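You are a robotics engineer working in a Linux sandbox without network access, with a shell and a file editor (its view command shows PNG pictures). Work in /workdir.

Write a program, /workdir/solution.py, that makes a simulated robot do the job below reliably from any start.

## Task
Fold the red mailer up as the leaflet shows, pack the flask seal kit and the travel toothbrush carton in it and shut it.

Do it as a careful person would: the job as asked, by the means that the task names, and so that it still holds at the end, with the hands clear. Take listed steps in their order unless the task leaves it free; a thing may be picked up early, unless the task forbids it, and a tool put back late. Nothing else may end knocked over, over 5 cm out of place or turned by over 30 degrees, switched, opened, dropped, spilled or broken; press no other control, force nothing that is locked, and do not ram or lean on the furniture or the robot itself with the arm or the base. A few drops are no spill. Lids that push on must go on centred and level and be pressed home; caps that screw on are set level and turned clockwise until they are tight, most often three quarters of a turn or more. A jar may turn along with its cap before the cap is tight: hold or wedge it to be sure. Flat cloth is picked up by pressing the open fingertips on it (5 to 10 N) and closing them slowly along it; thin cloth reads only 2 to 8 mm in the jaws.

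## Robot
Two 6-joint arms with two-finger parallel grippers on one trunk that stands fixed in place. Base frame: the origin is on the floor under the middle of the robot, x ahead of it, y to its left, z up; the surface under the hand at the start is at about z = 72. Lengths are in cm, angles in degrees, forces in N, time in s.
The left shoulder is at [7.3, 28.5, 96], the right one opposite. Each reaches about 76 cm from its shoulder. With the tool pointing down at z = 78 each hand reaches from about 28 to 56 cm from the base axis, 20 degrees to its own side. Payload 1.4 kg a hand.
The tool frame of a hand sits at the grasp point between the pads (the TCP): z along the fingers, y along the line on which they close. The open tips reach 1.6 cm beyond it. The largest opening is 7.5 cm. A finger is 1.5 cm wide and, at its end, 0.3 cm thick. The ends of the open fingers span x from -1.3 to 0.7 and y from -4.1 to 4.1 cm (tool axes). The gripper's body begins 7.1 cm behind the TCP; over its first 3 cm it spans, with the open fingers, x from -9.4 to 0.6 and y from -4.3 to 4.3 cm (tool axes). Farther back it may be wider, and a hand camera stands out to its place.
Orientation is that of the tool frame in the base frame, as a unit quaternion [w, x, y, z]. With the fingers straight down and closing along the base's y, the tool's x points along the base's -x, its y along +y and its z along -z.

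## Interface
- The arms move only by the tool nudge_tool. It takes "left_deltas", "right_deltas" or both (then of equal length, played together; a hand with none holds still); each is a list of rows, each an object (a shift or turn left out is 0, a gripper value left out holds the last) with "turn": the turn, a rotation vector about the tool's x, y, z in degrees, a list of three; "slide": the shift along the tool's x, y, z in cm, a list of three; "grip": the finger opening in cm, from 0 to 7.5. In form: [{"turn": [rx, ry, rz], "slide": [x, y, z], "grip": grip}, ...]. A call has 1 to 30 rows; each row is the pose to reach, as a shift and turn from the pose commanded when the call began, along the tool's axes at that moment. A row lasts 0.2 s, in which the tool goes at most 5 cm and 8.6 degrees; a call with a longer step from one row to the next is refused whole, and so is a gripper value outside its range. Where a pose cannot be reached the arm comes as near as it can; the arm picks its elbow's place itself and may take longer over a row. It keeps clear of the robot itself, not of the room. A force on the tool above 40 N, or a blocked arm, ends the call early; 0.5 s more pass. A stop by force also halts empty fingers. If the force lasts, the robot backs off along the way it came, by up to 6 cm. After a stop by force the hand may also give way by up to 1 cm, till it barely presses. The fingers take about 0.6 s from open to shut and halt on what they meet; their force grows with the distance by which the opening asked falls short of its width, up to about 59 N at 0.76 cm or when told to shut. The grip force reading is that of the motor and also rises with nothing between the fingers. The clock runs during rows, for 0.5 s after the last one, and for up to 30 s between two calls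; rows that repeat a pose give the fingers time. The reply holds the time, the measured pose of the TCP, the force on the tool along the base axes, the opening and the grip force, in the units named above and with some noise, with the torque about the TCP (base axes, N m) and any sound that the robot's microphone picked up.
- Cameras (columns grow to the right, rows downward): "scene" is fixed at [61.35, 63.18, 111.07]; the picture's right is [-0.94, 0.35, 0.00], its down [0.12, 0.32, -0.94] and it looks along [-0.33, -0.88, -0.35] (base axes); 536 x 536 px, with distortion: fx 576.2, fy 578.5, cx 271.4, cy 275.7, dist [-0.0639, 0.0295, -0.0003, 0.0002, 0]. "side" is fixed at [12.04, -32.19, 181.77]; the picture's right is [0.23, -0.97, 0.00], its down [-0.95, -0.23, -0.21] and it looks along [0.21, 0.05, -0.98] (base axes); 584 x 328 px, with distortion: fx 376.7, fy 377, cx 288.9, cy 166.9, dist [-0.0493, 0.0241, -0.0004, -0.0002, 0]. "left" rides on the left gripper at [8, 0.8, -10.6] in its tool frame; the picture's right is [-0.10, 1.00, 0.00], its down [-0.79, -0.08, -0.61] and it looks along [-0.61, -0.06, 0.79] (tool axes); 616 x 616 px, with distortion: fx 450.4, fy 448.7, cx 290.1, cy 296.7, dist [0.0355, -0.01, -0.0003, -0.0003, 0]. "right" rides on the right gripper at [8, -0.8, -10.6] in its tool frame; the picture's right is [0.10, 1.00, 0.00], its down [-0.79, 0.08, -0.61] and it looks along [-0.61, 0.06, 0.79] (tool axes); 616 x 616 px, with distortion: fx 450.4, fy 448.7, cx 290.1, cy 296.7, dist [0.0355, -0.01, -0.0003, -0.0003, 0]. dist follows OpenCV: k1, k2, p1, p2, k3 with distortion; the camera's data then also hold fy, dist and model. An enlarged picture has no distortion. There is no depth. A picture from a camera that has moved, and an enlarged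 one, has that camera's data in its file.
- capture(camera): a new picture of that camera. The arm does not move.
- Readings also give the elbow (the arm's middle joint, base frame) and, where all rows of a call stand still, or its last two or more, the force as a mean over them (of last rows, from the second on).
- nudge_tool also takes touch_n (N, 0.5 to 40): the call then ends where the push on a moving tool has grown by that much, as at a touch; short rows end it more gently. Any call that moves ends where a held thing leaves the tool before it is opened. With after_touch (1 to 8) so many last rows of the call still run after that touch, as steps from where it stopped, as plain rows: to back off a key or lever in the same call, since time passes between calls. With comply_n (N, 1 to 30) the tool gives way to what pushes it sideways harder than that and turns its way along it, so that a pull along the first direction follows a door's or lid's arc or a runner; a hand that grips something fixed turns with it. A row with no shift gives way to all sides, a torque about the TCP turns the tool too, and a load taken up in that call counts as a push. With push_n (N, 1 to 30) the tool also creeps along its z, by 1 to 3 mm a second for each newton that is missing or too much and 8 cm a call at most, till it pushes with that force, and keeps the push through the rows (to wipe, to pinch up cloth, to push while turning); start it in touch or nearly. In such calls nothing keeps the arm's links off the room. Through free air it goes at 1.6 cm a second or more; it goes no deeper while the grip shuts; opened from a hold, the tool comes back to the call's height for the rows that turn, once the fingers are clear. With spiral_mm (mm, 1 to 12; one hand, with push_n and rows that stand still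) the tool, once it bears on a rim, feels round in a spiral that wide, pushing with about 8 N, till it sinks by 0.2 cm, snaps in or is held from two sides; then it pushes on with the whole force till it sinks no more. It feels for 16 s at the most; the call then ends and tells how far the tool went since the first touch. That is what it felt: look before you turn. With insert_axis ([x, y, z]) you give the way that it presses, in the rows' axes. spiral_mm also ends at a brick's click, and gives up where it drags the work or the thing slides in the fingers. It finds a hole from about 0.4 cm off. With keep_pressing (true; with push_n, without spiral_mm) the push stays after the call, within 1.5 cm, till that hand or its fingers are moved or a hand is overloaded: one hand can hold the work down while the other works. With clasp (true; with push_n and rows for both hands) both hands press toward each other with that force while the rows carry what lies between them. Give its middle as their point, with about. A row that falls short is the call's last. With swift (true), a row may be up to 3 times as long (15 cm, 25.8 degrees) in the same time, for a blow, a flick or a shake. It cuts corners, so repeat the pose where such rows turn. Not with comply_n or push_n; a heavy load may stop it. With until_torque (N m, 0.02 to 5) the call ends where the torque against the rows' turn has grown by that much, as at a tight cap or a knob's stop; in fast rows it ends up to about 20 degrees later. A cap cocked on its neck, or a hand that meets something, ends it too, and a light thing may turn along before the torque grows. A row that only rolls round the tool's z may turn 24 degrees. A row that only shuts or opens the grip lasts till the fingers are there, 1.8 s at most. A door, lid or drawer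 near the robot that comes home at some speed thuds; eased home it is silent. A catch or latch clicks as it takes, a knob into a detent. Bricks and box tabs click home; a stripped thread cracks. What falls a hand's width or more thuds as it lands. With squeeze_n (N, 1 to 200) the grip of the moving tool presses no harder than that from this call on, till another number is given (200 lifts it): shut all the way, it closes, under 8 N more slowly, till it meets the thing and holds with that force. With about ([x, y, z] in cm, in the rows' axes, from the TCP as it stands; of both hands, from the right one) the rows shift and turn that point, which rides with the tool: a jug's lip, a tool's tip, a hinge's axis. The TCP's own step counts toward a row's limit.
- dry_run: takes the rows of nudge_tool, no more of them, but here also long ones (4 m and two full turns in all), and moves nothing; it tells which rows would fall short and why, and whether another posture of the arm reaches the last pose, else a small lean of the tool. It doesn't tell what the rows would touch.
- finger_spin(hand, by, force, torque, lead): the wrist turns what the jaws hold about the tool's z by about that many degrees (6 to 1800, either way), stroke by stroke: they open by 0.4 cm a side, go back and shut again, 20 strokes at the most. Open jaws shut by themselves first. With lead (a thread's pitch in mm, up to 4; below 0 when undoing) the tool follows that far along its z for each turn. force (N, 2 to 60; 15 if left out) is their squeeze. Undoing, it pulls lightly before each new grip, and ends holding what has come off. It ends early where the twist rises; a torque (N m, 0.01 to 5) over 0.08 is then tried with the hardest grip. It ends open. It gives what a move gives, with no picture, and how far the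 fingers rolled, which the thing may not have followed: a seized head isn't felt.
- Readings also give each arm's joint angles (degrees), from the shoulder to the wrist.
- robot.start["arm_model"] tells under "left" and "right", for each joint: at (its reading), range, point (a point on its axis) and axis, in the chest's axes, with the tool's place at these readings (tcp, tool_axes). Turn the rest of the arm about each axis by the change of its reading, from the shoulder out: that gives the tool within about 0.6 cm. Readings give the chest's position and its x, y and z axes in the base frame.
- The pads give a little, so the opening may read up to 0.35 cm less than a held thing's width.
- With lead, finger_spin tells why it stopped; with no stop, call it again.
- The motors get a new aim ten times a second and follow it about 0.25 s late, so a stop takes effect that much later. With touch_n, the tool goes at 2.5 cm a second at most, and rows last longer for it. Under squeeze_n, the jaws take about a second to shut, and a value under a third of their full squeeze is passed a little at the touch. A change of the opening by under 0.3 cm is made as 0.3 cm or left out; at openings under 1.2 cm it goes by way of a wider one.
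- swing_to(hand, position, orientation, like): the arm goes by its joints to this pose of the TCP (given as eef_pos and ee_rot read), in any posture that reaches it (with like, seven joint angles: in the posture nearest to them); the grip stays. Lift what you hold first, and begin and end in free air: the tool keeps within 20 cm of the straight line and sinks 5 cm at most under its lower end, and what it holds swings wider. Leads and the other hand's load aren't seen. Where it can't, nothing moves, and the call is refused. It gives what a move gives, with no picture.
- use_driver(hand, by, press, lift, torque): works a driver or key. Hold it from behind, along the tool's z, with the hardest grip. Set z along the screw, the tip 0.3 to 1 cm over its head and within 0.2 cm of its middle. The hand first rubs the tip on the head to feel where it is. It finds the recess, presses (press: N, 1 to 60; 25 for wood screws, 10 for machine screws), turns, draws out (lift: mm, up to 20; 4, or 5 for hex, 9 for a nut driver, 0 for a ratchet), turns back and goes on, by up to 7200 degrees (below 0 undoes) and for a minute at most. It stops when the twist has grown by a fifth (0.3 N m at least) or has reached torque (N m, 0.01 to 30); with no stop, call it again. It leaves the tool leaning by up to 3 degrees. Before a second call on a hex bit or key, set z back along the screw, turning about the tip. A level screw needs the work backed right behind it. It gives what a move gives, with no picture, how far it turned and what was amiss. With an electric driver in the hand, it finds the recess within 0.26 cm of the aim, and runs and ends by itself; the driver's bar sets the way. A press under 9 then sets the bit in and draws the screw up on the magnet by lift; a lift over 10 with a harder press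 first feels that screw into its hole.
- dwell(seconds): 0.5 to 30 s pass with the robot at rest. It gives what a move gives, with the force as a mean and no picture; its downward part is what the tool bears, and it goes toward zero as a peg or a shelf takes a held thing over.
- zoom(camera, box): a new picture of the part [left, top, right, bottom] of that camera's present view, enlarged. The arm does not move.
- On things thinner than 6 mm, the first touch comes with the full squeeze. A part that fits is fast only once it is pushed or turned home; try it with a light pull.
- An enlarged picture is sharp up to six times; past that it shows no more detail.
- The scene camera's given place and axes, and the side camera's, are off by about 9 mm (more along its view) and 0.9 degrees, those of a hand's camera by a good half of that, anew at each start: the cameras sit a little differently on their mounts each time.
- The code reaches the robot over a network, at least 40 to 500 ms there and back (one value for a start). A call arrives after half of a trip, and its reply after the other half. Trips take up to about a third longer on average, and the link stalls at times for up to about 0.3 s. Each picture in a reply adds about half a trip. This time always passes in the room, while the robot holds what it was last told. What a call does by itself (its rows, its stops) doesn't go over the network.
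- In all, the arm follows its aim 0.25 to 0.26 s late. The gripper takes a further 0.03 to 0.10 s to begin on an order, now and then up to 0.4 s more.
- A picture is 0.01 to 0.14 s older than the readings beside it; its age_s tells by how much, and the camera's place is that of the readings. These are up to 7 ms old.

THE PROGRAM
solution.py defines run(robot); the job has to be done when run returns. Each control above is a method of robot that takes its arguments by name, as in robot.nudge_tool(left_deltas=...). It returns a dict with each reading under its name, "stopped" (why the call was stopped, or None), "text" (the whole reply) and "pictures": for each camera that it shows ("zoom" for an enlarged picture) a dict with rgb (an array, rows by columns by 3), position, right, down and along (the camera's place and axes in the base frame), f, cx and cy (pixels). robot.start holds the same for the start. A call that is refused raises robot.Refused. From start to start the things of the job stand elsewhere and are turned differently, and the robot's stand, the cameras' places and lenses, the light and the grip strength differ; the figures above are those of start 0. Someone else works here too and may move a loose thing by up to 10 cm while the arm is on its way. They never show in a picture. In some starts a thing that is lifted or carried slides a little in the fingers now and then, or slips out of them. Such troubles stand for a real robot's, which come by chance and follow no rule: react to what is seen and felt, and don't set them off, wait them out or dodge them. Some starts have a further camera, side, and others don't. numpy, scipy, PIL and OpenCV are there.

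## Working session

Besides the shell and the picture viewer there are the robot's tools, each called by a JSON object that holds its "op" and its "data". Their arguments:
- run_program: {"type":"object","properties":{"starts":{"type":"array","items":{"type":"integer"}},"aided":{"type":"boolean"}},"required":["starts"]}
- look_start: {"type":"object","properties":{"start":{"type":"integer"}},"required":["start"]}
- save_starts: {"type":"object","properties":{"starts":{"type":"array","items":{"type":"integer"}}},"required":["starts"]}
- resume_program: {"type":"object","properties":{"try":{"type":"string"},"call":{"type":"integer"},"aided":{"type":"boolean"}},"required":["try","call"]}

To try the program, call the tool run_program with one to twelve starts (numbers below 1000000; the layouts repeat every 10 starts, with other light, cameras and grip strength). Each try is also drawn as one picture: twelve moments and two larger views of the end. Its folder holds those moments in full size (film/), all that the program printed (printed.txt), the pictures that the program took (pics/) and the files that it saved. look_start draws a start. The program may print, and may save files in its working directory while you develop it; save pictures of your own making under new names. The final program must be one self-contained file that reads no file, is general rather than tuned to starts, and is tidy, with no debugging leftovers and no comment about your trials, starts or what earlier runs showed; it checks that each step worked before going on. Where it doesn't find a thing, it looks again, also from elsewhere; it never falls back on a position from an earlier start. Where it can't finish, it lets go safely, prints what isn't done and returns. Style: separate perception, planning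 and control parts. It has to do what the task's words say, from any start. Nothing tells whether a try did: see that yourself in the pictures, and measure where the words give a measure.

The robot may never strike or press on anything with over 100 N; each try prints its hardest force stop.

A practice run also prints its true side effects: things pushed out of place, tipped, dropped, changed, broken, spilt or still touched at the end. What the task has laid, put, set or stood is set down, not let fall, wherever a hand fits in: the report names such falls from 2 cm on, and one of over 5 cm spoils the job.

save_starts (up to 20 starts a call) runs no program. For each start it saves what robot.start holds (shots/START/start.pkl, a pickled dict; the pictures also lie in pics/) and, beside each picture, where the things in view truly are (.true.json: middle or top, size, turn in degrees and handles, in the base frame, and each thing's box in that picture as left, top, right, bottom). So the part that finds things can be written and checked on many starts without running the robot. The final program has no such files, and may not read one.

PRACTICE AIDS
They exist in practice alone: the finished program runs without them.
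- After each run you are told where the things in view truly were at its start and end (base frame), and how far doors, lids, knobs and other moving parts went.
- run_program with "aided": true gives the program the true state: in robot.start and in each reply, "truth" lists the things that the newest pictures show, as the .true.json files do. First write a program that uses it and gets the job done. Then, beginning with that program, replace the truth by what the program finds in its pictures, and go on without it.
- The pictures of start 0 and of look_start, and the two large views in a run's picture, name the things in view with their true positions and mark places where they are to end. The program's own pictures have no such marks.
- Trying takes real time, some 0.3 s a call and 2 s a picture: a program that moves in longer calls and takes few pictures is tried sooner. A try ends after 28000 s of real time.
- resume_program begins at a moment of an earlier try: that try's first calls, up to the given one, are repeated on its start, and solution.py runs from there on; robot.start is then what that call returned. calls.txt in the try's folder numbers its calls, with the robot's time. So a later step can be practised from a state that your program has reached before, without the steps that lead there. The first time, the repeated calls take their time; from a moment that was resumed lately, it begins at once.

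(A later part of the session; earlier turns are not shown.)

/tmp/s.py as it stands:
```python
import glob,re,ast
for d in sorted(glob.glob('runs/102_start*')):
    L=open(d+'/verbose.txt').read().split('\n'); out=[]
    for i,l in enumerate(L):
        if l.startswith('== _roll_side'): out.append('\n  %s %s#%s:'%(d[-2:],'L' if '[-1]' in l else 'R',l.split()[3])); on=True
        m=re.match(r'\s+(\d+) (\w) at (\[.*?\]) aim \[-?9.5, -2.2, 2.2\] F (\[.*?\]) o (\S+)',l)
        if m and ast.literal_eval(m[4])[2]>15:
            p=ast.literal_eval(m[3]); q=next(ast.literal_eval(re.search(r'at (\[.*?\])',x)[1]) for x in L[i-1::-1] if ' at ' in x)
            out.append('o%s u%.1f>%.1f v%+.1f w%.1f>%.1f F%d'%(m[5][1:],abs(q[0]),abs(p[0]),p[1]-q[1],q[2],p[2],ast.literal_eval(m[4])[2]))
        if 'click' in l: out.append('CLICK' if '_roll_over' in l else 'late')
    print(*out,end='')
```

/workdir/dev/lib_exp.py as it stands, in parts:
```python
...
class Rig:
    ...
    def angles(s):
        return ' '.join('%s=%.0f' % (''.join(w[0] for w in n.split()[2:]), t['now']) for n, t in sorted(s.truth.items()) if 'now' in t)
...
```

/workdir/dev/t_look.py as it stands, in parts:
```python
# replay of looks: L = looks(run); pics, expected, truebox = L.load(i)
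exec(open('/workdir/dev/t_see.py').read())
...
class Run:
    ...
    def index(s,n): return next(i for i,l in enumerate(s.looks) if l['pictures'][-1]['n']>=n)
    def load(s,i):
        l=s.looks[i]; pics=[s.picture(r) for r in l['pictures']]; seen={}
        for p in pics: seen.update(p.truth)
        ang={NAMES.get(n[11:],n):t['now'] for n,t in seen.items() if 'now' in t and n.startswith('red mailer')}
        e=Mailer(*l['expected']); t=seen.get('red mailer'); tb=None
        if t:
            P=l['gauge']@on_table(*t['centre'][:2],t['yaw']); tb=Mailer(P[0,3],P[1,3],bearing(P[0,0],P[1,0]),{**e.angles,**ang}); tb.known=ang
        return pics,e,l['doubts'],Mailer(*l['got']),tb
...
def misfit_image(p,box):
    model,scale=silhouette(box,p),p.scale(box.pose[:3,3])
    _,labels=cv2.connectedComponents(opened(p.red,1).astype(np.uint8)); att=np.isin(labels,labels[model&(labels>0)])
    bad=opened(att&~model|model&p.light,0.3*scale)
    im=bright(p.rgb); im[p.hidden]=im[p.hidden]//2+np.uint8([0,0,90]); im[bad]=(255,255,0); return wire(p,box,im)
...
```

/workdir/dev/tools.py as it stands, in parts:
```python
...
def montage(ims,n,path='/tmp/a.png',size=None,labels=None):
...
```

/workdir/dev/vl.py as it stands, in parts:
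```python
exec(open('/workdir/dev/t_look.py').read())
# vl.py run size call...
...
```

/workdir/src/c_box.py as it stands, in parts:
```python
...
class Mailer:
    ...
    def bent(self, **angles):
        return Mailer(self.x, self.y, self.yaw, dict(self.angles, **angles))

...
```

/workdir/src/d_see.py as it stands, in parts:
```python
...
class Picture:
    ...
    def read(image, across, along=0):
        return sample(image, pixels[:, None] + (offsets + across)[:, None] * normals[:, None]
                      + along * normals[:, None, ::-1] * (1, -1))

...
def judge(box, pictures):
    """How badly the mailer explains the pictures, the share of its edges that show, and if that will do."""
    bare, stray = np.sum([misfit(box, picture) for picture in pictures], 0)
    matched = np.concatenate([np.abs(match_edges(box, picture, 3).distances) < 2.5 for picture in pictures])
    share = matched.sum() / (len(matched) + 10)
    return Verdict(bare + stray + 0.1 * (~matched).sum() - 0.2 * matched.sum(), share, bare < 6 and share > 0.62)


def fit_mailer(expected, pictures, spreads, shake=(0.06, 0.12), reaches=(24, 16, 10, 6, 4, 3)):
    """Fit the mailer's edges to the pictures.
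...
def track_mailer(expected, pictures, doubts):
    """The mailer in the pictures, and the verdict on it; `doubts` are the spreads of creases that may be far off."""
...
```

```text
truly, parts that move: red mailer left front ear turns from 90 (shut) to 0 (open) degrees: -0 at the start, -24.6 to 143.3 on the way, 89.4 at the end; red mailer left inner wall turns from 90 (shut) to 0 (open) degrees: -0 at the start, -0 to 108.5 on the way, 93.8 at the end; red mailer left wall top turns from 90 (shut) to 0 (open) degrees: -0 at the start, -0 to 98 on the way, 85.5 at the end; red mailer left outer wall turns from 90 (shut) to 0 (open) degrees: -0 at the start, -0 to 90.4 on the way, 89.6 at the end; red mailer right front ear turns from 90 (shut) to 0 (open) degrees: -0 at the start, -24.6 to 141 on the way, 89.4 at the end; red mailer front wall turns from 90 (shut) to 0 (open) degrees: 0 at the start, 0 to 146.9 on the way, 89.2 at the end; red mailer left back ear turns from 90 (shut) to 0 (open) degrees: 0 at the start, -28.2 to 143 on the way, 89.5 at the end; red mailer right outer wall turns from 90 (shut) to 0 (open) degrees: -0 at the start, -0 to 90.4 on the way, 89.6 at the end

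start 63: the program ran to its end; ended at 1785 s after 629 calls; force stops 0; side effects: none; picture: runs/103_start63/film.png
truly, at the start (base frame, cm): red mailer middle [45.6, -2.0, 72.1], turned -33.0 degrees; flask seal kit middle [36.4, 27.3, 72.9], turned 81.0 degrees; red mailer inside top [45.8, -1.6, 72.3], turned -33.0 degrees; travel toothbrush carton middle [45.0, -31.4, 72.9], turned 48.0 degrees; red mailer left inner wall middle [28.9, 8.8, 72.1], turned to -0.0 degrees (shut 90.0, open 0.0); red mailer left wall top middle [31.8, 7.0, 72.1], turned to -0.0 degrees (shut 90.0, open 0.0); red mailer left outer wall middle [34.7, 5.1, 72.1], turned to -0.0 degrees (shut 90.0, open 0.0); red mailer left back ear middle [40.2, 11.3, 72.1], turned to 0.0 degrees (shut 90.0, open 0.0); red mailer left front ear middle [31.3, -2.4, 72.1], turned to -0.0 degrees (shut 90.0, open 0.0); red mailer front wall middle [41.1, -8.9, 72.1], turned to 0.0 degrees (shut 90.0, open 0.0); red mailer left lid wing middle [45.3, 17.8, 72.1], turned to 0.0 degrees (shut 90.0, open 0.0); red mailer back wall middle [50.1, 5.0, 72.1], turned to -0.0 degrees (shut 90.0, open 0.0); red mailer right front ear middle [51.1, -15.2, 72.1], turned to -0.0 degrees (shut 90.0, open 0.0); red mailer lid middle [54.5, 11.9, 72.1], turned to -0.0 degrees (shut 90.0, open 0.0); red mailer right outer wall middle [56.6, -9.0, 72.1], turned to -0.0 degrees (shut 90.0, open 0.0); red mailer tuck flap middle [58.8, 18.4, 72.1], turned to -0.0 degrees (shut 90.0, open 0.0)
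truly, at the end (base frame, cm): red mailer middle [40.7, 0.1, 72.1], turned -59.0 degrees; flask seal kit middle [40.8, 0.1, 73.2], turned -150.0 degrees; red mailer inside top [41.0, 0.3, 72.3], turned -59.0 degrees; travel toothbrush carton middle [40.4, 0.0, 75.0], turned 120.0 degrees; red mailer left wall top middle [35.8, 8.2, 78.5], turned to 85.2 degrees (shut 90.0, open 0.0); red mailer left back ear middle [38.3, 9.7, 75.1], turned to 89.5 degrees (shut 90.0, open 0.0); red mailer left outer wall middle [35.6, 8.5, 75.3], turned to 89.6 degrees (shut 90.0, open 0.0); red mailer left inner wall middle [36.0, 7.9, 75.4], turned to 94.1 degrees (shut 90.0, open 0.0); red mailer left lid wing middle [36.3, 7.6, 75.9], turned to 89.1 degrees (shut 90.0, open 0.0); red mailer right front ear middle [43.0, -9.6, 75.2], turned to 89.4 degrees (shut 90.0, open 0.0); red mailer left front ear middle [33.3, 6.7, 75.2], turned to 89.4 degrees (shut 90.0, open 0.0); red mailer right wall top middle [45.6, -8.1, 78.5], turned to 85.5 degrees (shut 90.0, open 0.0); red mailer right outer wall middle [45.7, -8.4, 75.3], turned to 89.6 degrees (shut 90.0, open 0.0); red mailer right inner wall middle [45.4, -7.8, 75.4], turned to 93.8 degrees (shut 90.0, open 0.0); red mailer right lid wing middle [45.3, -7.4, 75.9], turned to 89.1 degrees (shut 90.0, open 0.0); red mailer right back ear middle [48.0, -6.7, 75.1], turned to 89.5 degrees (shut 90.0, open 0.0)
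truly, parts that move: red mailer left inner wall turns from 90 (shut) to 0 (open) degrees: -0 at the start, -0 to 112.1 on the way, 94.1 at the end; red mailer left wall top turns from 90 (shut) to 0 (open) degrees: -0 at the start, -0 to 96.7 on the way, 85.2 at the end; red mailer left outer wall turns from 90 (shut) to 0 (open) degrees: -0 at the start, -0 to 90.4 on the way, 89.6 at the end; red mailer left back ear turns from 90 (shut) to 0 (open) degrees: 0 at the start, -27.9 to 142.7 on the way, 89.5 at the end; red mailer left front ear turns from 90 (shut) to 0 (open) degrees: -0 at the start, -22.6 to 143.1 on the way, 89.4 at the end; red mailer front wall turns from 90 (shut) to 0 (open) degrees: 0 at the start, 0 to 146.2 on the way, 89.2 at the end; red mailer left lid wing turns from 90 (shut) to 0 (open) degrees: 0 at the start, 0 to 147.4 on the way, 89.1 at the end; red mailer back wall turns from 90 (shut) to 0 (open) degrees: -0 at the start, -0 to 146.7 on the way, 91.2 at the end

start 64: the program ran to its end; ended at 1793 s after 644 calls; force stops 0; side effects: none; picture: runs/103_start64/film.png
truly, at the start (base frame, cm): red mailer middle [45.6, 6.1, 72.1], turned -102.0 degrees; flask seal kit middle [56.2, 40.2, 72.9], turned -168.0 degrees; red mailer inside top [46.0, 6.0, 72.3], turned -102.0 degrees; travel toothbrush carton middle [52.6, -21.5, 72.9], turned -156.0 degrees; red mailer right front ear middle [35.1, -3.6, 72.1], turned to -0.0 degrees (shut 90.0, open 0.0); red mailer right wall top middle [42.0, -10.0, 72.1], turned to -0.0 degrees (shut 90.0, open 0.0); red mailer right outer wall middle [42.8, -6.6, 72.1], turned to -0.0 degrees (shut 90.0, open 0.0); red mailer right inner wall middle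 [41.3, -13.3, 72.1], turned to -0.0 degrees (shut 90.0, open 0.0); red mailer front wall middle [37.5, 7.9, 72.1], turned to 0.0 degrees (shut 90.0, open 0.0); red mailer right back ear middle [51.0, -7.1, 72.1], turned to 0.0 degrees (shut 90.0, open 0.0); red mailer left front ear middle [40.2, 19.4, 72.1], turned to -0.0 degrees (shut 90.0, open 0.0); red mailer back wall middle [53.7, 4.3, 72.1], turned to -0.0 degrees (shut 90.0, open 0.0); red mailer right lid wing middle [59.3, -8.2, 72.1], turned to 0.0 degrees (shut 90.0, open 0.0); red mailer left outer wall middle [48.4, 18.8, 72.1], turned to -0.0 degrees (shut 90.0, open 0.0); red mailer lid middle [61.6, 2.6, 72.1], turned to -0.0 degrees (shut 90.0, open 0.0); red mailer left wall top middle [49.1, 22.2, 72.1], turned to -0.0 degrees (shut 90.0, open 0.0)
truly, at the end (base frame, cm): red mailer middle [39.4, 0.9, 72.1], turned -58.0 degrees; flask seal kit middle [39.5, 0.9, 73.2], turned -148.0 degrees; red mailer inside top [39.8, 1.1, 72.3], turned -58.0 degrees; travel toothbrush carton middle [38.9, 0.5, 75.0], turned -59.0 degrees; red mailer left wall top middle [34.4, 8.9, 78.5], turned to 85.2 degrees (shut 90.0, open 0.0); red mailer left back ear middle [36.8, 10.4, 75.1], turned to 89.5 degrees (shut 90.0, open 0.0); red mailer left outer wall middle [34.3, 9.2, 75.3], turned to 89.6 degrees (shut 90.0, open 0.0); red mailer left inner wall middle [34.6, 8.6, 75.4], turned to 94.1 degrees (shut 90.0, open 0.0); red mailer left lid wing middle [35.0, 8.4, 75.9], turned to 89.1 degrees (shut 90.0, open 0.0); red mailer left front ear middle [31.9, 7.4, 75.2], turned to 89.4 degrees (shut 90.0, open 0.0); red mailer right front ear middle [42.0, -8.8, 75.2], turned to 89.4 degrees (shut 90.0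, open 0.0); red mailer right wall top middle [44.5, -7.2, 78.4], turned to 93.2 degrees (shut 90.0, open 0.0); red mailer right outer wall middle [44.6, -7.5, 75.3], turned to 89.6 degrees (shut 90.0, open 0.0); red mailer right inner wall middle [44.3, -6.9, 75.3], turned to 86.1 degrees (shut 90.0, open 0.0); red mailer right lid wing middle [44.2, -6.5, 75.9], turned to 89.0 degrees (shut 90.0, open 0.0); red mailer right back ear middle [46.9, -5.7, 75.1], turned to 89.5 degrees (shut 90.0, open 0.0)
truly, parts that move: red mailer right front ear turns from 90 (shut) to 0 (open) degrees: -0 at the start, -27.8 to 145.2 on the way, 89.4 at the end; red mailer right wall top turns from 90 (shut) to 0 (open) degrees: -0 at the start, -0 to 94.2 on the way, 93.2 at the end; red mailer right outer wall turns from 90 (shut) to 0 (open) degrees: -0 at the start, -0 to 90.4 on the way, 89.6 at the end; red mailer right inner wall turns from 90 (shut) to 0 (open) degrees: -0 at the start, -0 to 111 on the way, 86.1 at the end; red mailer front wall turns from 90 (shut) to 0 (open) degrees: 0 at the start, 0 to 148.3 on the way, 89.2 at the end; red mailer right back ear turns from 90 (shut) to 0 (open) degrees: 0 at the start, -27.4 to 146.7 on the way, 89.5 at the end; red mailer left front ear turns from 90 (shut) to 0 (open) degrees: -0 at the start, -27.8 to 144 on the way, 89.4 at the end; red mailer back wall turns from 90 (shut) to 0 (open) degrees: -0 at the start, -0 to 146.2 on the way, 91.2 at the end

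start 65: the program ran to its end; ended at 1641 s after 595 calls; force stops 0; side effects: none; picture: runs/103_start65/film.png
truly, at the start (base frame, cm): red mailer middle [37.6, -3.2, 72.1], turned -121.0 degrees; flask seal kit middle [39.0, 17.9, 72.9], turned 44.0 degrees; red mailer inside top [37.9, -3.4, 72.3], turned -121.0 degrees; travel toothbrush carton middle [36.4, -32.4, 72.9], turned -157.0 degrees; red mailer right back ear middle [38.6, -17.5, 72.1], turned to 0.0 degrees (shut 90.0, open 0.0); red mailer right wall top middle [29.2, -17.4, 72.1], turned to -0.0 degrees (shut 90.0, open 0.0); red mailer right outer wall middle [31.0, -14.4, 72.1], turned to -0.0 degrees (shut 90.0, open 0.0); red mailer right inner wall middle [27.5, -20.3, 72.1], turned to -0.0 degrees (shut 90.0, open 0.0); red mailer right lid wing middle [46.1, -21.0, 72.1], turned to 0.0 degrees (shut 90.0, open 0.0); red mailer left front ear middle [36.5, 11.1, 72.1], turned to -0.0 degrees (shut 90.0, open 0.0); red mailer right front ear middle [24.6, -9.2, 72.1], turned to -0.0 degrees (shut 90.0, open 0.0); red mailer back wall middle [44.7, -7.4, 72.1], turned to -0.0 degrees (shut 90.0, open 0.0); red mailer front wall middle [30.4, 1.0, 72.1], turned to 0.0 degrees (shut 90.0, open 0.0); red mailer left outer wall middle [44.2, 8.0, 72.1], turned to -0.0 degrees (shut 90.0, open 0.0); red mailer lid middle [51.7, -11.6, 72.1], turned to -0.0 degrees (shut 90.0, open 0.0); red mailer left wall top middle [45.9, 11.0, 72.1], turned to -0.0 degrees (shut 90.0, open 0.0)
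truly, at the end (base frame, cm): red mailer middle [40.8, 1.0, 72.1], turned -58.0 degrees; flask seal kit middle [41.0, 1.0, 73.2], turned 33.0 degrees; red mailer inside top [41.2, 1.2, 72.3], turned -58.0 degrees; travel toothbrush carton middle [40.2, 1.0, 75.0], turned -58.0 degrees; red mailer left wall top middle [35.8, 9.0, 78.5], turned to 85.1 degrees (shut 90.0, open 0.0); red mailer left back ear middle [38.2, 10.5, 75.1], turned to 89.5 degrees (shut 90.0, open 0.0); red mailer left outer wall middle [35.6, 9.3, 75.3], turned to 89.6 degrees (shut 90.0, open 0.0); red mailer left inner wall middle [36.0, 8.7, 75.4], turned to 94.2 degrees (shut 90.0, open 0.0); red mailer left lid wing middle [36.3, 8.5, 75.9], turned to 89.1 degrees (shut 90.0, open 0.0); red mailer right front ear middle [43.5, -8.6, 75.2], turned to 89.4 degrees (shut 90.0, open 0.0); red mailer left front ear middle [33.3, 7.5, 75.2], turned to 89.4 degrees (shut 90.0, open 0.0); red mailer right wall top middle [45.9, -7.1, 78.4], turned to 94.7 degrees (shut 90.0, open 0.0); red mailer right outer wall middle [46.1, -7.3, 75.3], turned to 89.6 degrees (shut 90.0, open 0.0); red mailer right inner wall middle [45.7, -6.7, 75.3], turned to 84.6 degrees (shut 90.0, open 0.0); red mailer right lid wing middle [45.6, -6.3, 75.9], turned to 89.0 degrees (shut 90.0, open 0.0); red mailer right back ear middle [48.3, -5.5, 75.1], turned to 89.5 degrees (shut 90.0, open 0.0)
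truly, parts that move: red mailer right back ear turns from 90 (shut) to 0 (open) degrees: 0 at the start, -26.9 to 144.9 on the way, 89.5 at the end; red mailer right wall top turns from 90 (shut) to 0 (open) degrees: -0 at the start, -0 to 97.4 on the way, 94.7 at the end; red mailer right outer wall turns from 90 (shut) to 0 (open) degrees: -0 at the start, -0 to 90.4 on the way, 89.6 at the end; red mailer right inner wall turns from 90 (shut) to 0 (open) degrees: -0 at the start, -0 to 108.4 on the way, 84.6 at the end; red mailer right lid wing turns from 90 (shut) to 0 (open) degrees: 0 at the start, 0 to 147 on the way, 89 at the end; red mailer left front ear turns from 90 (shut) to 0 (open) degrees: -0 at the start, -16 to 139.6 on the way, 89.4 at the end; red mailer right front ear turns from 90 (shut) to 0 (open) degrees: -0 at the start, -16 to 142.7 on the way, 89.4 at the end; red mailer back wall turns from 90 (shut) to 0 (open) degrees: -0 at the start, -0 to 146.1 on the way, 91.2 at the end

start 66: the program ran to its end; ended at 1741 s after 615 calls; force stops 0; side effects: none; picture: runs/103_start66/film.png
truly, at the start (base frame, cm): red mailer middle [44.7, -3.1, 72.1], turned 180.0 degrees; flask seal kit middle [55.3, 23.2, 72.9], turned 89.0 degrees; red mailer inside top [44.7, -3.5, 72.3], turned 180.0 degrees; travel toothbrush carton middle [39.6, -40.7, 72.9], turned 108.0 degrees; red mailer tuck flap middle [44.7, -27.3, 72.1], turned to -0.0 degrees (shut 90.0, open 0.0); red mailer right lid wing middle [33.7, -19.5, 72.1], turned to 0.0 degrees (shut 90.0, open 0.0); red mailer lid middle [44.7, -19.5, 72.1], turned to -0.0 degrees (shut 90.0, open 0.0); red mailer back wall middle [44.7, -11.4, 72.1],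 turned to -0.0 degrees (shut 90.0, open 0.0); red mailer right back ear middle [33.0, -11.2, 72.1], turned to 0.0 degrees (shut 90.0, open 0.0); red mailer left lid wing middle [55.7, -19.5, 72.1], turned to 0.0 degrees (shut 90.0, open 0.0); red mailer left back ear middle [56.5, -11.3, 72.1], turned to 0.0 degrees (shut 90.0, open 0.0); red mailer right outer wall middle [31.7, -3.1, 72.1], turned to -0.0 degrees (shut 90.0, open 0.0); red mailer right wall top middle [28.2, -3.1, 72.1], turned to -0.0 degrees (shut 90.0, open 0.0); red mailer right inner wall middle [24.8, -3.1, 72.1], turned to -0.0 degrees (shut 90.0, open 0.0); red mailer left outer wall middle [57.7, -3.1, 72.1], turned to -0.0 degrees (shut 90.0, open 0.0); red mailer right front ear middle [33.0, 5.1, 72.1], turned to -0.0 degrees (shut 90.0, open 0.0)
truly, at the end (base frame, cm): red mailer middle [40.6, 0.5, 72.1], turned -59.0 degrees; flask seal kit middle [40.6, 0.6, 73.2], turned -149.0 degrees; red mailer inside top [41.0, 0.7, 72.3], turned -59.0 degrees; travel toothbrush carton middle [40.4, 0.1, 75.0], turned -59.0 degrees; red mailer left wall top middle [35.7, 8.7, 78.5], turned to 85.4 degrees (shut 90.0, open 0.0); red mailer left outer wall middle [35.6, 9.0, 75.3], turned to 89.6 degrees (shut 90.0, open 0.0); red mailer left inner wall middle [35.9, 8.4, 75.4], turned to 93.9 degrees (shut 90.0, open 0.0); red mailer left lid wing middle [36.3, 8.1, 75.9], turned to 89.1 degrees (shut 90.0, open 0.0); red mailer right wall top middle [45.5, -7.6, 78.5], turned to 85.5 degrees (shut 90.0, open 0.0); red mailer right outer wall middle [45.7, -7.9, 75.3], turned to 89.6 degrees (shut 90.0, open 0.0); red mailer right inner wall middle [45.4, -7.3, 75.4], turned to 93.8 degrees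 (shut 90.0, open 0.0); leaflet middle [72.7, -43.6, 85.3], turned -93.0 degrees; red mailer front wall middle [36.2, -2.1, 75.3], turned to 89.2 degrees (shut 90.0, open 0.0); red mailer tuck flap middle [36.5, -2.0, 75.2], turned to 88.1 degrees (shut 90.0, open 0.0); red mailer back wall middle [45.0, 3.2, 75.3], turned to 91.2 degrees (shut 90.0, open 0.0); red mailer lid middle [40.7, 0.6, 78.2], turned to 91.5 degrees (shut 90.0, open 0.0)
truly, parts that move: red mailer tuck flap turns from 90 (shut) to 0 (open) degrees: -0 at the start, -0.9 to 113.1 on the way, 88.1 at the end; red mailer right lid wing turns from 90 (shut) to 0 (open) degrees: 0 at the start, 0 to 146.7 on the way, 89.1 at the end; red mailer lid turns from 90 (shut) to 0 (open) degrees: -0 at the start, -20 to 91.5 on the way, 91.5 at the end; red mailer back wall turns from 90 (shut) to 0 (open) degrees: -0 at the start, -0 to 146 on the way, 91.2 at the end; red mailer right back ear turns from 90 (shut) to 0 (open) degrees: 0 at the start, -26.8 to 146.7 on the way, 89.4 at the end; red mailer left lid wing turns from 90 (shut) to 0 (open) degrees: 0 at the start, 0 to 148.7 on the way, 89.1 at the end; red mailer left back ear turns from 90 (shut) to 0 (open) degrees: 0 at the start, -26.8 to 142.3 on the way, 89.4 at the end; red mailer right outer wall turns from 90 (shut) to 0 (open) degrees: -0 at the start, -0 to 90.4 on the way, 89.6 at the end

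start 67: the program ran to its end; ended at 1682 s after 629 calls; force stops 0; side effects: none; picture: runs/103_start67/film.png
truly, at the start (base frame, cm): red mailer middle [45.8, -12.2, 72.1], turned -125.0 degrees; flask seal kit middle [41.7, 11.8, 72.9], turned -44.0 degrees; red mailer inside top [46.2, -12.5, 72.3], turned -125.0 degrees; travel toothbrush carton middle [46.1, -41.4, 72.9], turned -32.0 degrees; red mailer right inner wall middle [34.4, -28.5, 72.1], turned to -0.0 degrees (shut 90.0, open 0.0); red mailer right wall top middle [36.4, -25.7, 72.1], turned to -0.0 degrees (shut 90.0, open 0.0); red mailer right outer wall middle [38.4, -22.9, 72.1], turned to -0.0 degrees (shut 90.0, open 0.0); red mailer right back ear middle [45.8, -26.5, 72.1], turned to 0.0 degrees (shut 90.0, open 0.0); red mailer front wall middle [39.1, -7.5, 72.1], turned to 0.0 degrees (shut 90.0, open 0.0); red mailer right front ear middle [32.4, -17.1, 72.1], turned to -0.0 degrees (shut 90.0, open 0.0); red mailer left front ear middle [45.9, 2.1, 72.1], turned to -0.0 degrees (shut 90.0, open 0.0); red mailer right lid wing middle [53.0, -30.7, 72.1], turned to 0.0 degrees (shut 90.0, open 0.0); red mailer back wall middle [52.7, -17.0, 72.1], turned to -0.0 degrees (shut 90.0, open 0.0); red mailer left outer wall middle [53.3, -1.6, 72.1], turned to -0.0 degrees (shut 90.0, open 0.0); red mailer lid middle [59.3, -21.7, 72.1], turned to -0.0 degrees (shut 90.0, open 0.0); red mailer left wall top middle [55.3, 1.3, 72.1], turned to -0.0 degrees (shut 90.0, open 0.0)
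truly, at the end (base frame, cm): red mailer middle [39.4, 0.2, 72.1], turned -60.0 degrees; flask seal kit middle [39.4, 0.2, 73.2], turned 30.0 degrees; red mailer inside top [39.8, 0.4, 72.3], turned -60.0 degrees; travel toothbrush carton middle [38.9, 0.0, 75.0], turned 122.0 degrees; red mailer left wall top middle [34.6, 8.4, 78.5], turned to 85.5 degrees (shut 90.0, open 0.0); red mailer left back ear middle [37.1, 9.8, 75.1], turned to 89.5 degrees (shut 90.0, open 0.0); red mailer left outer wall middle [34.5, 8.7, 75.3], turned to 89.6 degrees (shut 90.0, open 0.0); red mailer left inner wall middle [34.8, 8.1, 75.4], turned to 93.8 degrees (shut 90.0, open 0.0); red mailer left lid wing middle [35.2, 7.8, 75.9], turned to 89.1 degrees (shut 90.0, open 0.0); red mailer right front ear middle [41.7, -9.5, 75.2], turned to 89.4 degrees (shut 90.0, open 0.0); red mailer left front ear middle [32.1, 6.9, 75.2], turned to 89.4 degrees (shut 90.0, open 0.0); red mailer right wall top middle [44.2, -8.1, 78.4], turned to 94.0 degrees (shut 90.0, open 0.0); red mailer right outer wall middle [44.4, -8.3, 75.3], turned to 89.6 degrees (shut 90.0, open 0.0); red mailer right inner wall middle [44.0, -7.7, 75.3], turned to 85.4 degrees (shut 90.0, open 0.0); red mailer right lid wing middle [44.0, -7.3, 75.9], turned to 89.0 degrees (shut 90.0, open 0.0); red mailer right back ear middle [46.7, -6.6, 75.1], turned to 89.5 degrees (shut 90.0, open 0.0)
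truly, parts that move: red mailer right inner wall turns from 90 (shut) to 0 (open) degrees: -0 at the start, -0 to 110.9 on the way, 85.4 at the end; red mailer right wall top turns from 90 (shut) to 0 (open) degrees: -0 at the start, -0 to 98 on the way, 94 at the end; red mailer right outer wall turns from 90 (shut) to 0 (open) degrees: -0 at the start, -0 to 90.4 on the way, 89.6 at the end; red mailer right back ear turns from 90 (shut) to 0 (open) degrees: 0 at the start, -28 to 148.7 on the way, 89.5 at the end; red mailer front wall turns from 90 (shut) to 0 (open) degrees: 0 at the start, 0 to 146.8 on the way, 89.2 at the end; red mailer right front ear turns from 90 (shut) to 0 (open) degrees: -0 at the start, -24.2 to 142.9 on the way, 89.4 at the end; red mailer left front ear turns from 90 (shut) to 0 (open) degrees: -0 at the start, -24.2 to 140.4 on the way, 89.4 at the end; red mailer right lid wing turns from 90 (shut) to 0 (open) degrees: 0 at the start, 0 to 148 on the way, 89 at the end

start 68: the program ran to its end; ended at 1755 s after 603 calls; force stops 0; side effects: none; picture: runs/103_start68/film.png
truly, at the start (base frame, cm): red mailer middle [35.9, 4.6, 72.1], turned -110.0 degrees; flask seal kit middle [39.0, 37.0, 72.9], turned 34.0 degrees; red mailer inside top [36.3, 4.4, 72.3], turned -110.0 degrees; travel toothbrush carton middle [41.1, -35.6, 72.9], turned 34.0 degrees; red mailer right outer wall middle [31.5, -7.7, 72.1], turned to -0.0 degrees (shut 90.0, open 0.0); red mailer right wall top middle [30.3, -10.9, 72.1], turned to -0.0 degrees (shut 90.0, open 0.0); red mailer right inner wall middle [29.1, -14.1, 72.1], turned to -0.0 degrees (shut 90.0, open 0.0); red mailer right back ear middle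 [39.6, -9.3, 72.1], turned to 0.0 degrees (shut 90.0, open 0.0); red mailer right front ear middle [24.2, -3.7, 72.1], turned to -0.0 degrees (shut 90.0, open 0.0); red mailer back wall middle [43.7, 1.7, 72.1], turned to -0.0 degrees (shut 90.0, open 0.0); red mailer right lid wing middle [47.6, -11.4, 72.1], turned to 0.0 degrees (shut 90.0, open 0.0); red mailer front wall middle [28.1, 7.4, 72.1], turned to 0.0 degrees (shut 90.0, open 0.0); red mailer lid middle [51.4, -1.1, 72.1], turned to -0.0 degrees (shut 90.0, open 0.0); red mailer left back ear middle [47.6, 12.8, 72.1], turned to 0.0 degrees (shut 90.0, open 0.0); red mailer left outer wall middle [40.4, 16.8, 72.1], turned to -0.0 degrees (shut 90.0, open 0.0); red mailer left front ear middle [32.3, 18.4, 72.1], turned to -0.0 degrees (shut 90.0, open 0.0)
truly, at the end (base frame, cm): red mailer middle [40.1, 0.7, 72.1], turned -60.0 degrees; flask seal kit middle [40.1, 0.7, 73.2], turned 29.0 degrees; red mailer inside top [40.5, 0.9, 72.3], turned -60.0 degrees; travel toothbrush carton middle [39.7, 0.4, 75.0], turned 121.0 degrees; red mailer left wall top middle [35.3, 8.9, 78.5], turned to 85.4 degrees (shut 90.0, open 0.0); red mailer left back ear middle [37.7, 10.4, 75.1], turned to 89.5 degrees (shut 90.0, open 0.0); red mailer left outer wall middle [35.1, 9.2, 75.3], turned to 89.6 degrees (shut 90.0, open 0.0); red mailer left inner wall middle [35.5, 8.6, 75.4], turned to 93.9 degrees (shut 90.0, open 0.0); red mailer left lid wing middle [35.8, 8.3, 75.9], turned to 89.1 degrees (shut 90.0, open 0.0); red mailer left front ear middle [32.8, 7.5, 75.2], turned to 89.4 degrees (shut 90.0, open 0.0); red mailer right front ear middle [42.4, -9.0, 75.2], turned to 89.4 degrees (shut 90.0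, open 0.0); red mailer right wall top middle [44.9, -7.5, 78.4], turned to 94.1 degrees (shut 90.0, open 0.0); red mailer right outer wall middle [45.1, -7.8, 75.3], turned to 89.6 degrees (shut 90.0, open 0.0); red mailer right inner wall middle [44.7, -7.2, 75.3], turned to 85.2 degrees (shut 90.0, open 0.0); red mailer right lid wing middle [44.6, -6.7, 75.9], turned to 90.1 degrees (shut 90.0, open 0.0); red mailer front wall middle [35.6, -1.9, 75.3], turned to 89.2 degrees (shut 90.0, open 0.0)
truly, parts that move: red mailer right outer wall turns from 90 (shut) to 0 (open) degrees: -0 at the start, -0 to 90.4 on the way, 89.6 at the end; red mailer right wall top turns from 90 (shut) to 0 (open) degrees: -0 at the start, -0 to 98.1 on the way, 94.1 at the end; red mailer right inner wall turns from 90 (shut) to 0 (open) degrees: -0 at the start, -0 to 110.6 on the way, 85.2 at the end; red mailer right back ear turns from 90 (shut) to 0 (open) degrees: 0 at the start, -29.1 to 150.6 on the way, 89.5 at the end; red mailer right front ear turns from 90 (shut) to 0 (open) degrees: -0 at the start, -13.8 to 140.8 on the way, 89.4 at the end; red mailer back wall turns from 90 (shut) to 0 (open) degrees: -0 at the start, -0 to 147.3 on the way, 91.2 at the end; red mailer right lid wing turns from 90 (shut) to 0 (open) degrees: 0 at the start, 0 to 152.2 on the way, 90.1 at the end; red mailer front wall turns from 90 (shut) to 0 (open) degrees: 0 at the start, 0 to 143 on the way, 89.2 at the end

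start 69: the program ran to its end; ended at 1622 s after 606 calls; force stops 0; side effects: none; picture: runs/103_start69/film.png
truly, at the start (base frame, cm): red mailer middle [48.9, 11.5, 72.1], turned -146.0 degrees; flask seal kit middle [43.0, 41.6, 72.9], turned -86.0 degrees; red mailer inside top [49.1, 11.2, 72.3], turned -146.0 degrees; travel toothbrush carton middle [32.0, -31.7, 72.9], turned 136.0 degrees; red mailer right inner wall middle [32.4, 0.3, 72.1], turned to -0.0 degrees (shut 90.0, open 0.0); red mailer right wall top middle [35.2, 2.2, 72.1], turned to -0.0 degrees (shut 90.0, open 0.0); red mailer right front ear middle [34.5, 11.6, 72.1], turned to -0.0 degrees (shut 90.0, open 0.0); red mailer right outer wall middle [38.1, 4.2, 72.1], turned to -0.0 degrees (shut 90.0, open 0.0); red mailer right back ear middle [43.8, -1.8, 72.1], turned to 0.0 degrees (shut 90.0, open 0.0); red mailer front wall middle [44.2, 18.4, 72.1], turned to 0.0 degrees (shut 90.0, open 0.0); red mailer right lid wing middle [49.1, -8.2, 72.1], turned to 0.0 degrees (shut 90.0, open 0.0); red mailer left front ear middle [53.9, 24.9, 72.1], turned to -0.0 degrees (shut 90.0, open 0.0); red mailer back wall middle [53.6, 4.7, 72.1], turned to -0.0 degrees (shut 90.0, open 0.0); red mailer lid middle [58.1, -2.0, 72.1], turned to -0.0 degrees (shut 90.0, open 0.0); red mailer left outer wall middle [59.6, 18.9, 72.1], turned to -0.0 degrees (shut 90.0, open 0.0); red mailer tuck flap middle [62.5, -8.4, 72.1], turned to -0.0 degrees (shut 90.0, open 0.0)
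truly, at the end (base frame, cm): red mailer middle [41.5, 0.0, 72.1], turned -60.0 degrees; red mailer inside top [41.8, 0.2, 72.3], turned -60.0 degrees; travel toothbrush carton middle [40.9, -0.1, 75.0], turned -60.0 degrees; red mailer left wall top middle [36.7, 8.2, 78.5], turned to 85.5 degrees (shut 90.0, open 0.0); red mailer left back ear middle [39.2, 9.6, 75.1], turned to 89.5 degrees (shut 90.0, open 0.0); red mailer left outer wall middle [36.5, 8.5, 75.3], turned to 89.6 degrees (shut 90.0, open 0.0); leaflet middle [67.4, -35.8, 85.3], turned -107.0 degrees; red mailer left inner wall middle [36.9, 7.9, 75.4], turned to 93.8 degrees (shut 90.0, open 0.0); red mailer left lid wing middle [37.2, 7.6, 75.9], turned to 89.1 degrees (shut 90.0, open 0.0); red mailer right front ear middle [43.8, -9.7, 75.2], turned to 89.4 degrees (shut 90.0, open 0.0); red mailer left front ear middle [34.2, 6.7, 75.2], turned to 89.4 degrees (shut 90.0, open 0.0); red mailer right wall top middle [46.3, -8.2, 78.4], turned to 94.2 degrees (shut 90.0, open 0.0); red mailer right outer wall middle [46.5, -8.5, 75.3], turned to 89.6 degrees (shut 90.0, open 0.0); red mailer right inner wall middle [46.1, -7.9, 75.3], turned to 85.2 degrees (shut 90.0, open 0.0); red mailer right back ear middle [48.7, -6.8, 75.1], turned to 89.5 degrees (shut 90.0, open 0.0); red mailer front wall middle [37.0, -2.6, 75.3], turned to 89.2 degrees (shut 90.0, open 0.0)
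truly, parts that move: red mailer right inner wall turns from 90 (shut) to 0 (open) degrees: -0 at the start, -0 to 110.8 on the way, 85.2 at the end; red mailer right wall top turns from 90 (shut) to 0 (open) degrees: -0 at the start, -0 to 98.2 on the way, 94.2 at the end; red mailer right front ear turns from 90 (shut) to 0 (open) degrees: -0 at the start, -19.1 to 141.1 on the way, 89.4 at the end; red mailer right outer wall turns from 90 (shut) to 0 (open) degrees: -0 at the start, -0 to 90.4 on the way, 89.6 at the end; red mailer right back ear turns from 90 (shut) to 0 (open) degrees: 0 at the start, -26.5 to 145.8 on the way, 89.5 at the end; red mailer front wall turns from 90 (shut) to 0 (open) degrees: 0 at the start, 0 to 144.9 on the way, 89.2 at the end; red mailer right lid wing turns from 90 (shut) to 0 (open) degrees: 0 at the start, 0 to 147.1 on the way, 89 at the end; red mailer left front ear turns from 90 (shut) to 0 (open) degrees: -0 at the start, -19.1 to 142.8 on the way, 89.4 at the end
```

```bash
cd /workdir; dev/sm 103 170; sed -i 's/102_start/103_start/' /tmp/s.py; python3 /tmp/s.py | cut -c1-200; echo; for d in runs/103_start*; do echo -n "${d: -2}: "; grep "^== " $d/log.txt | awk '{n=$(NF-4); if (n>0) printf "%s#%s ", $2, n}'; echo; done
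```

```text
--- start60: DONE call 599 t 1679.6
   NOT still there 63
TROUBLE the flask seal kit has been moved logged:2459 _put_aside:1888 _carry:1874
--- start61: DONE call 548 t 1515.4
--- start62: DONE call 593 t 1585.2
--- start63: DONE call 629 t 1784.6
--- start64: DONE call 644 t 1792.7
--- start65: DONE call 595 t 1640.7
--- start66: DONE call 615 t 1740.8
TROUBLE the travel toothbrush carton has slipped out of the fingers logged:2459 _put_in:2172 _carry:1883
   inside purple False None 457  g(-0.1 0.2 1.2 -90)
--- start67: DONE call 629 t 1681.7
--- start68: DONE call 603 t 1754.4
--- start69: DONE call 606 t 1621.7
   NOT still there 59
TROUBLE the flask seal kit has been moved logged:2459 _put_aside:1888 _carry:1874

  60 L#0: CLICK o.93 u9.9>10.1 v-0.5 w2.6>1.3 F22 
  60 R#0: CLICK o.94 u9.7>10.0 v-0.2 w2.7>1.1 F22
  61 L#0: CLICK o.9 u9.6>9.9 v-0.7 w2.2>1.1 F23 
  61 R#0: o.86 u9.8>10.1 v-0.7 w2.7>1.9 F27 CLICK o.9 u9.8>10.0 v-0.7 w3.2>2.2 F27
  62 L#0: CLICK o.88 u9.7>10.2 v-0.5 w2.9>2.0 F27 
  62 R#0: CLICK o.92 u9.6>10.1 v-0.5 w3.3>2.3 F31
  63 L#0: o.85 u9.8>10.1 v-0.6 w3.0>2.1 F28 o.9 u9.8>10.1 v-0.7 w3.3>2.2 F28 o.9 u9.8>10.1 v-0.7 w3.4>2.3 F29 CLICK 
  63 R#0: CLICK o.9 u9.7>9.9 v-0.5 w2.6>1.8 F25
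  64 L#0: CLICK o.9 u9.8>10.2 v-0.5 w2.9>2.1 F29 
  64 R#0: o.87 u9.7>10.0 v-0.8 w2.9>1.9 F27 o.87 u9.7>9.9 v-0.8 w3.0>2.1 F28 CLICK o.9 u9.7>9.9 v-0.8 w3.2>2.1 F28
  65 L#0: o.87 u9.9>10.0 v-0.6 w2.6>1.8 F25 CLICK o.9 u9.8>10.0 v-0.7 w3.3>2.1 F28 
  65 R#0: o.87 u9.7>10.0 v-0.6 w2.8>1.9 F27 CLICK o.9 u9.7>10.0 v-0.7 w3.3>2.1 F28
  66 L#0: CLICK o.92 u9.8>9.9 v-0.7 w2.7>0.9 F20 
  66 R#0: o.88 u9.7>10.0 v-0.7 w3.3>2.4 F29 CLICK o.88 u9.7>10.0 v-0.6 w3.4>2.3 F29
  67 L#0: o.86 u9.8>10.1 v-0.7 w3.0>2.2 F30 o.89 u9.8>10.1 v-0.7 w2.9>2.0 F28 CLICK o.89 u9.8>10.1 v-0.7 w3.2>2.4 F30 
  67 R#0: CLICK o.92 u9.8>10.2 v-0.5 w2.7>1.7 F27
  68 L#0: CLICK o.92 u9.8>9.8 v-0.7 w2.6>0.9 F18 
  68 R#0: o.87 u9.8>10.2 v-0.5 w2.8>2.1 F28 CLICK o.94 u9.7>10.1 v-0.5 w3.3>1.9 F26
  69 L#0: CLICK o.9 u9.7>9.9 v-0.3 w2.6>1.7 F25 
  69 R#0: CLICK o.92 u9.6>9.6 v-0.6 w2.4>0.9 F22

60: _put_aside#1 _drag#1 
61: 
62: _drag#1 
63: _drag#1 _raise_front#1 
64: _drag#1 _raise_front#1 
65: 
66: _put_in#1 
67: _drag#1 
68: _fold_wing#1 
69: _put_aside#1 _drag#1 
```

```bash
cd /workdir; for n in 63 64; do awk '/^== _raise_back/{p=1} /^== _turn/{p=0} p' runs/103_start$n/verbose.txt | awk '/^== _raise_front/{q=1} q' | cut -c1-150; echo; done; awk '/^== _put_in \[.purple/{p=1} /^== _fold_wing/{p=0} p' runs/103_start66/log.txt | cut -c1-170;  awk '/^== _fold_wing/{p=1} /^== _bend_flap/{p=0} p' runs/103_start68/log.txt | cut -c1-170
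```

```text
== _raise_front [] 0 call 183 t 503.9
      187 r at [10.7, 3.0, 0.8] aim [10.7, 2.8, 1.0] F [-2, -3, -1] o 0.0
      188 r at [10.8, 3.0, 0.8] aim [10.7, 2.7, 1.1] F [1, 1, 0] o 0.0
      189 r at [10.7, 2.8, 0.9] aim [10.7, 2.5, 1.2] F [1, 2, 1] o 0.0
      190 r at [11.2, 3.0, 0.2] aim [10.7, 2.5, 0.6] F [0, 0, 21] o 0.0
#192 _raise_front box 43.1 8.9 -180 err(0.2 0.2 -0)   
      194 l at [8.2, -12.4, 0.6] aim [8.0, -12.4, 0.7] F [-1, -1, 0] o 0.0
      195 l at [7.8, -12.4, 0.8] aim [7.8, -12.5, 0.8] F [2, 0, 1] o 0.0
      196 l at [7.9, -10.1, 0.7] aim [7.8, -10.0, 0.7] F [1, -3, 1] o 0.0
      197 l at [8.0, -2.0, 3.8] aim [8.0, -1.8, 4.2] F [1, -3, 4] o 0.0
      198 l at [8.1, -1.5, 3.1] aim [8.0, -1.0, 3.3] F [-1, -9, 12] o 0.0
      200 l at [8.0, -7.1, 5.0] aim [8.0, -7.1, 5.0] F [2, 1, 1] o 0.0
      201 l at [8.0, -10.2, 6.0] aim [8.0, -10.1, 6.0] F [0, 1, -3] o 0.0
      202 r at [10.7, 2.6, 3.7] aim [11.0, 2.4, 3.5] F [-1, -4, -1] o 0.0
#207  box 43.4 8.9 179 err(0.1 -0.3 -0)  front=68/86 feR=-5/-8 feL=-4/-8 
== _raise_front [] 1 call 207 t 594.5
      211 r at [10.9, 3.1, 0.6] aim [10.7, 2.8, 1.0] F [1, 2, 1] o 0.0
      212 r at [10.5, 2.6, 1.1] aim [10.5, 2.6, 1.3] F [0, 2, 0] o 0.0
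      213 r at [10.8, 2.9, 0.8] aim [10.7, 2.8, 1.1] F [-1, -3, 0] o 0.0
      214 r at [11.3, 3.3, 0.1] aim [10.7, 2.8, 0.5] F [0, 0, 23] o 0.0
#216 _raise_front box 43.3 8.7 179 err(0.2 -0.0 -1)  front=68/86 
      218 l at [8.2, -12.4, 0.7] aim [8.0, -12.4, 0.7] F [0, 0, 1] o 0.0
      219 l at [7.8, -12.4, 0.8] aim [7.8, -12.5, 0.7] F [2, 0, 1] o 0.0
      220 l at [7.8, -9.9, 0.6] aim [7.8, -10.0, 0.6] F [-2, -1, 0] o 0.0
      221 l at [8.2, -1.4, 4.1] aim [8.0, -1.8, 4.2] F [2, -2, 4] o 0.0
      222 l at [8.2, -0.8, 3.2] aim [8.0, -1.0, 3.3] F [0, -6, 11] o 0.0
      224 l at [7.9, -7.0, 4.9] aim [8.0, -7.1, 5.0] F [-1, 0, 0] o 0.0
      225 l at [8.1, -10.1, 5.9] aim [8.0, -10.1, 6.0] F [1, 2, -2] o 0.0
      226 r at [11.0, 3.0, 3.2] aim [11.0, 2.7, 3.4] F [1, 0, -2] o 0.0
#231  box 43.4 8.7 179 err(0.1 -0.0 -0)  front=87/87 feR=-10/-10 feL=-10/-10 

== _raise_front [] 0 call 177 t 490.6
      181 r at [10.9, 3.0, 0.8] aim [10.7, 2.8, 1.0] F [0, 2, 1] o 0.0
      182 r at [10.6, 2.7, 1.0] aim [10.6, 2.7, 1.1] F [1, 1, 1] o 0.0
      183 r at [10.7, 2.8, 0.8] aim [10.7, 2.8, 1.1] F [-1, -2, -1] o 0.0
      184 r at [11.4, 3.2, -0.1] aim [10.7, 2.8, 0.5] F [0, 0, 22] o 0.0
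#186 _raise_front box 45.1 8.4 -180 err(0.2 0.0 0)   
      188 l at [8.2, -12.5, 0.6] aim [8.0, -12.4, 0.7] F [3, 1, 3] o 0.0
      189 l at [7.8, -12.5, 0.7] aim [7.8, -12.4, 0.8] F [2, 0, 1] o 0.0
      190 l at [8.0, -10.3, 0.6] aim [7.8, -9.9, 0.7] F [-2, -2, -1] o 0.0
      191 l at [8.1, -2.0, 3.8] aim [8.0, -1.8, 4.2] F [2, -3, 5] o 0.0
      192 l at [8.1, -1.4, 3.2] aim [8.0, -1.0, 3.3] F [3, -8, 13] o 0.0
      194 l at [8.0, -7.1, 5.0] aim [8.0, -7.1, 5.0] F [2, 2, 0] o 0.0
      195 l at [8.0, -10.1, 5.9] aim [8.0, -10.1, 6.0] F [1, 1, -3] o 0.0
      196 r at [10.8, 2.8, 3.4] aim [11.0, 2.7, 3.4] F [-2, -3, -1] o 0.0
#201  box 45.4 8.3 179 err(0.1 -0.1 1)  front=67/87 feR=-7/-10 feL=-5/-10 
== _raise_front [] 1 call 201 t 580.5
      205 r at [10.8, 2.9, 0.8] aim [10.7, 2.8, 1.0] F [-2, -4, -2] o 0.0
      206 r at [10.5, 2.7, 1.1] aim [10.6, 2.8, 1.1] F [1, 1, 0] o 0.0
      207 r at [10.8, 2.8, 0.9] aim [10.7, 2.8, 1.1] F [-1, -1, 0] o 0.0
      208 r at [11.4, 3.1, -0.0] aim [10.7, 2.8, 0.5] F [1, 1, 23] o 0.0
#210 _raise_front box 45.2 8.1 179 err(0.2 0.1 1)  front=68/87 
      212 l at [8.3, -12.4, 0.6] aim [8.0, -12.4, 0.7] F [1, -1, 0] o 0.0
      213 l at [7.7, -12.5, 0.7] aim [7.7, -12.5, 0.8] F [1, -1, 0] o 0.0
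      214 l at [7.9, -10.0, 0.6] aim [7.7, -10.0, 0.7] F [-6, -2, -5] o 0.0
      215 l at [8.3, -1.3, 4.2] aim [8.0, -1.8, 4.2] F [-1, -1, 3] o 0.0
      216 l at [8.2, -0.7, 3.4] aim [8.0, -1.0, 3.3] F [2, -5, 11] o 0.0
      218 l at [8.1, -7.2, 4.9] aim [8.0, -7.1, 5.0] F [2, 1, 1] o 0.0
      219 l at [8.0, -10.2, 5.9] aim [8.0, -10.1, 6.0] F [-1, 0, -2] o 0.0
      220 r at [10.8, 3.0, 3.4] aim [10.9, 2.8, 3.4] F [-1, -3, 0] o 0.0
#225  box 45.4 8.1 179 err(0.1 -0.0 1)  front=88/89 feR=-14/-14 feL=-13/-14 

== _put_in ['purple', (0, 180)] 0 call 425 t 1234.2
#427 purple [42.07, -42.52] err [0.01, -0.41] -0 [12.5, 3.2, 1.8]
   in hand lifted 437 [0.0, 0.3, -0.1] tilt 3 o 3.16
stopped stopped in row 8 (right hand): the held thing left the tool; the commanded pose is now the measured one
   in hand over 445 [-41.6, -5.5, -7.4] tilt 0 o 0.0
TROUBLE the travel toothbrush carton has slipped out of the fingers logged:2459 _put_in:2172 _carry:1883
#455  box 41.0 -0.2 -90 err(0.0 0.1 0)    g(-0.1 0.2 1.2 -90)
   inside purple False None 457  g(-0.1 0.2 1.2 -90)
== _put_in ['purple', (0, 180)] 1 call 457 t 1304.2
#461 purple [46.15, -42.05] err [-0.1, -0.45] -0 [12.5, 3.2, 1.8]
   in hand lifted 470 [0.1, 0.2, 0.0] tilt 5 o 3.16
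   in hand over 476 [-0.3, -0.1, -0.3] tilt 7 o 3.13
#484  box 41.1 -0.3 -90 err(0.0 0.0 -0)    g(-0.1 0.1 1.2 -90) p(0.2 -0.2 3.0 -1)
   inside purple True [0.22, -0.17] 486  g(-0.1 0.1 1.2 -90) p(0.2 -0.2 3.0 -1)
== _fold_wing [1] 0 call 453 t 1325.6
#475  box 40.5 0.4 -92 err(-0.0 0.1 -0)  lid=1/1 wR=26/26  g(-0.0 0.2 1.2 89) p(0.1 -0.3 3.0 0)
== _fold_wing [1] 1 call 475 t 1384.9
#495  box 40.7 0.4 -92 err(-0.1 0.1 -0)  lid=-2/-2 wR=89/90  g(-0.0 0.1 1.2 88) p(0.0 -0.3 3.0 0)
== _fold_wing [-1] 0 call 495 t 1442.3
#516  box 40.9 0.2 -93 err(0.1 0.0 -1)  lid=-3/-1 wL=89/89  g(-0.0 0.1 1.2 88) p(0.1 -0.4 3.0 0)
```

```bash
cd /workdir; cat > /tmp/t3.py <<'E'
exec(open('/workdir/dev/t_look.py').read())
ims=[]
for n,call in (('103.63',207),('103.64',201)):
    r=Run(n); pics,e,doubts,got,tb=r.load(r.index(call))
    spreads = dict({name: 2.5 if abs(a) > 12 else 1.0 for name, a in e.angles.items()}, place=1.5, yaw=4.0); spreads.update(dict({'base': 0.3}, **doubts))
    b,_=fit_mailer(e,pics,spreads); print(n,'first fit',round(b.angles['front']),judge(b,pics),'expected',e.angles['front'],np.round([e.x,e.y,e.yaw],1),np.round([tb.x,tb.y,tb.yaw],1))
    b2,_=fit_mailer(tb,pics,spreads,reaches=(10,6,4,3)); print('  from truth',round(b2.angles['front']),judge(b2,pics))
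    b3,v=track_mailer(e,pics,doubts); print('  track',round(b3.angles['front']),v)
    for a in range(60,100,6): print('    ',a,'%.1f'%judge(b3.bent(front=a),pics).cost,end='')
    print()
    ims+=[misfit_image(p,b3) for p in pics]
montage(ims,2,size=(616,616))
E
python3 /tmp/t3.py; grep -h "front=" runs/{094,098,102,103}_start*/log.txt | grep -o "front=[0-9-]*/[0-9-]*" | awk -F'[=/]' '{d=$2-$3; if (d>5||d<-5) print}' | sort | uniq -c
```

```text
103.63 first fit 86 Verdict(cost=np.float64(-79.49400145236687), share=np.float64(0.9183222958057395), sound=np.True_) expected 86 [  43.1    8.9 -179.7] [ 43.5   8.7 179.4]
  from truth 86 Verdict(cost=np.float64(-79.19400734853664), share=np.float64(0.9161147902869757), sound=np.True_)
  track 68 Verdict(cost=np.float64(-89.31570770546101), share=np.float64(0.9211538461538461), sound=np.True_)
     60 -5.0     66 -49.0     72 -50.8     78 -49.7     84 -51.3     90 -52.4     96 -48.6
103.64 first fit 87 Verdict(cost=np.float64(-77.56112650289288), share=np.float64(0.9277899343544858), sound=np.True_) expected 86 [  45.1    8.4 -179.6] [ 45.4   8.2 178.1]
  from truth 87 Verdict(cost=np.float64(-77.96094762467732), share=np.float64(0.9281045751633987), sound=np.True_)
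  track 67 Verdict(cost=np.float64(-79.76726471381899), share=np.float64(0.9090909090909091), sound=np.True_)
     60 -1.9     66 -47.1     72 -42.7     78 -44.4     84 -48.1     90 -49.5     96 -44.6
      1 front=67/87
      2 front=68/86
      1 front=68/87
```

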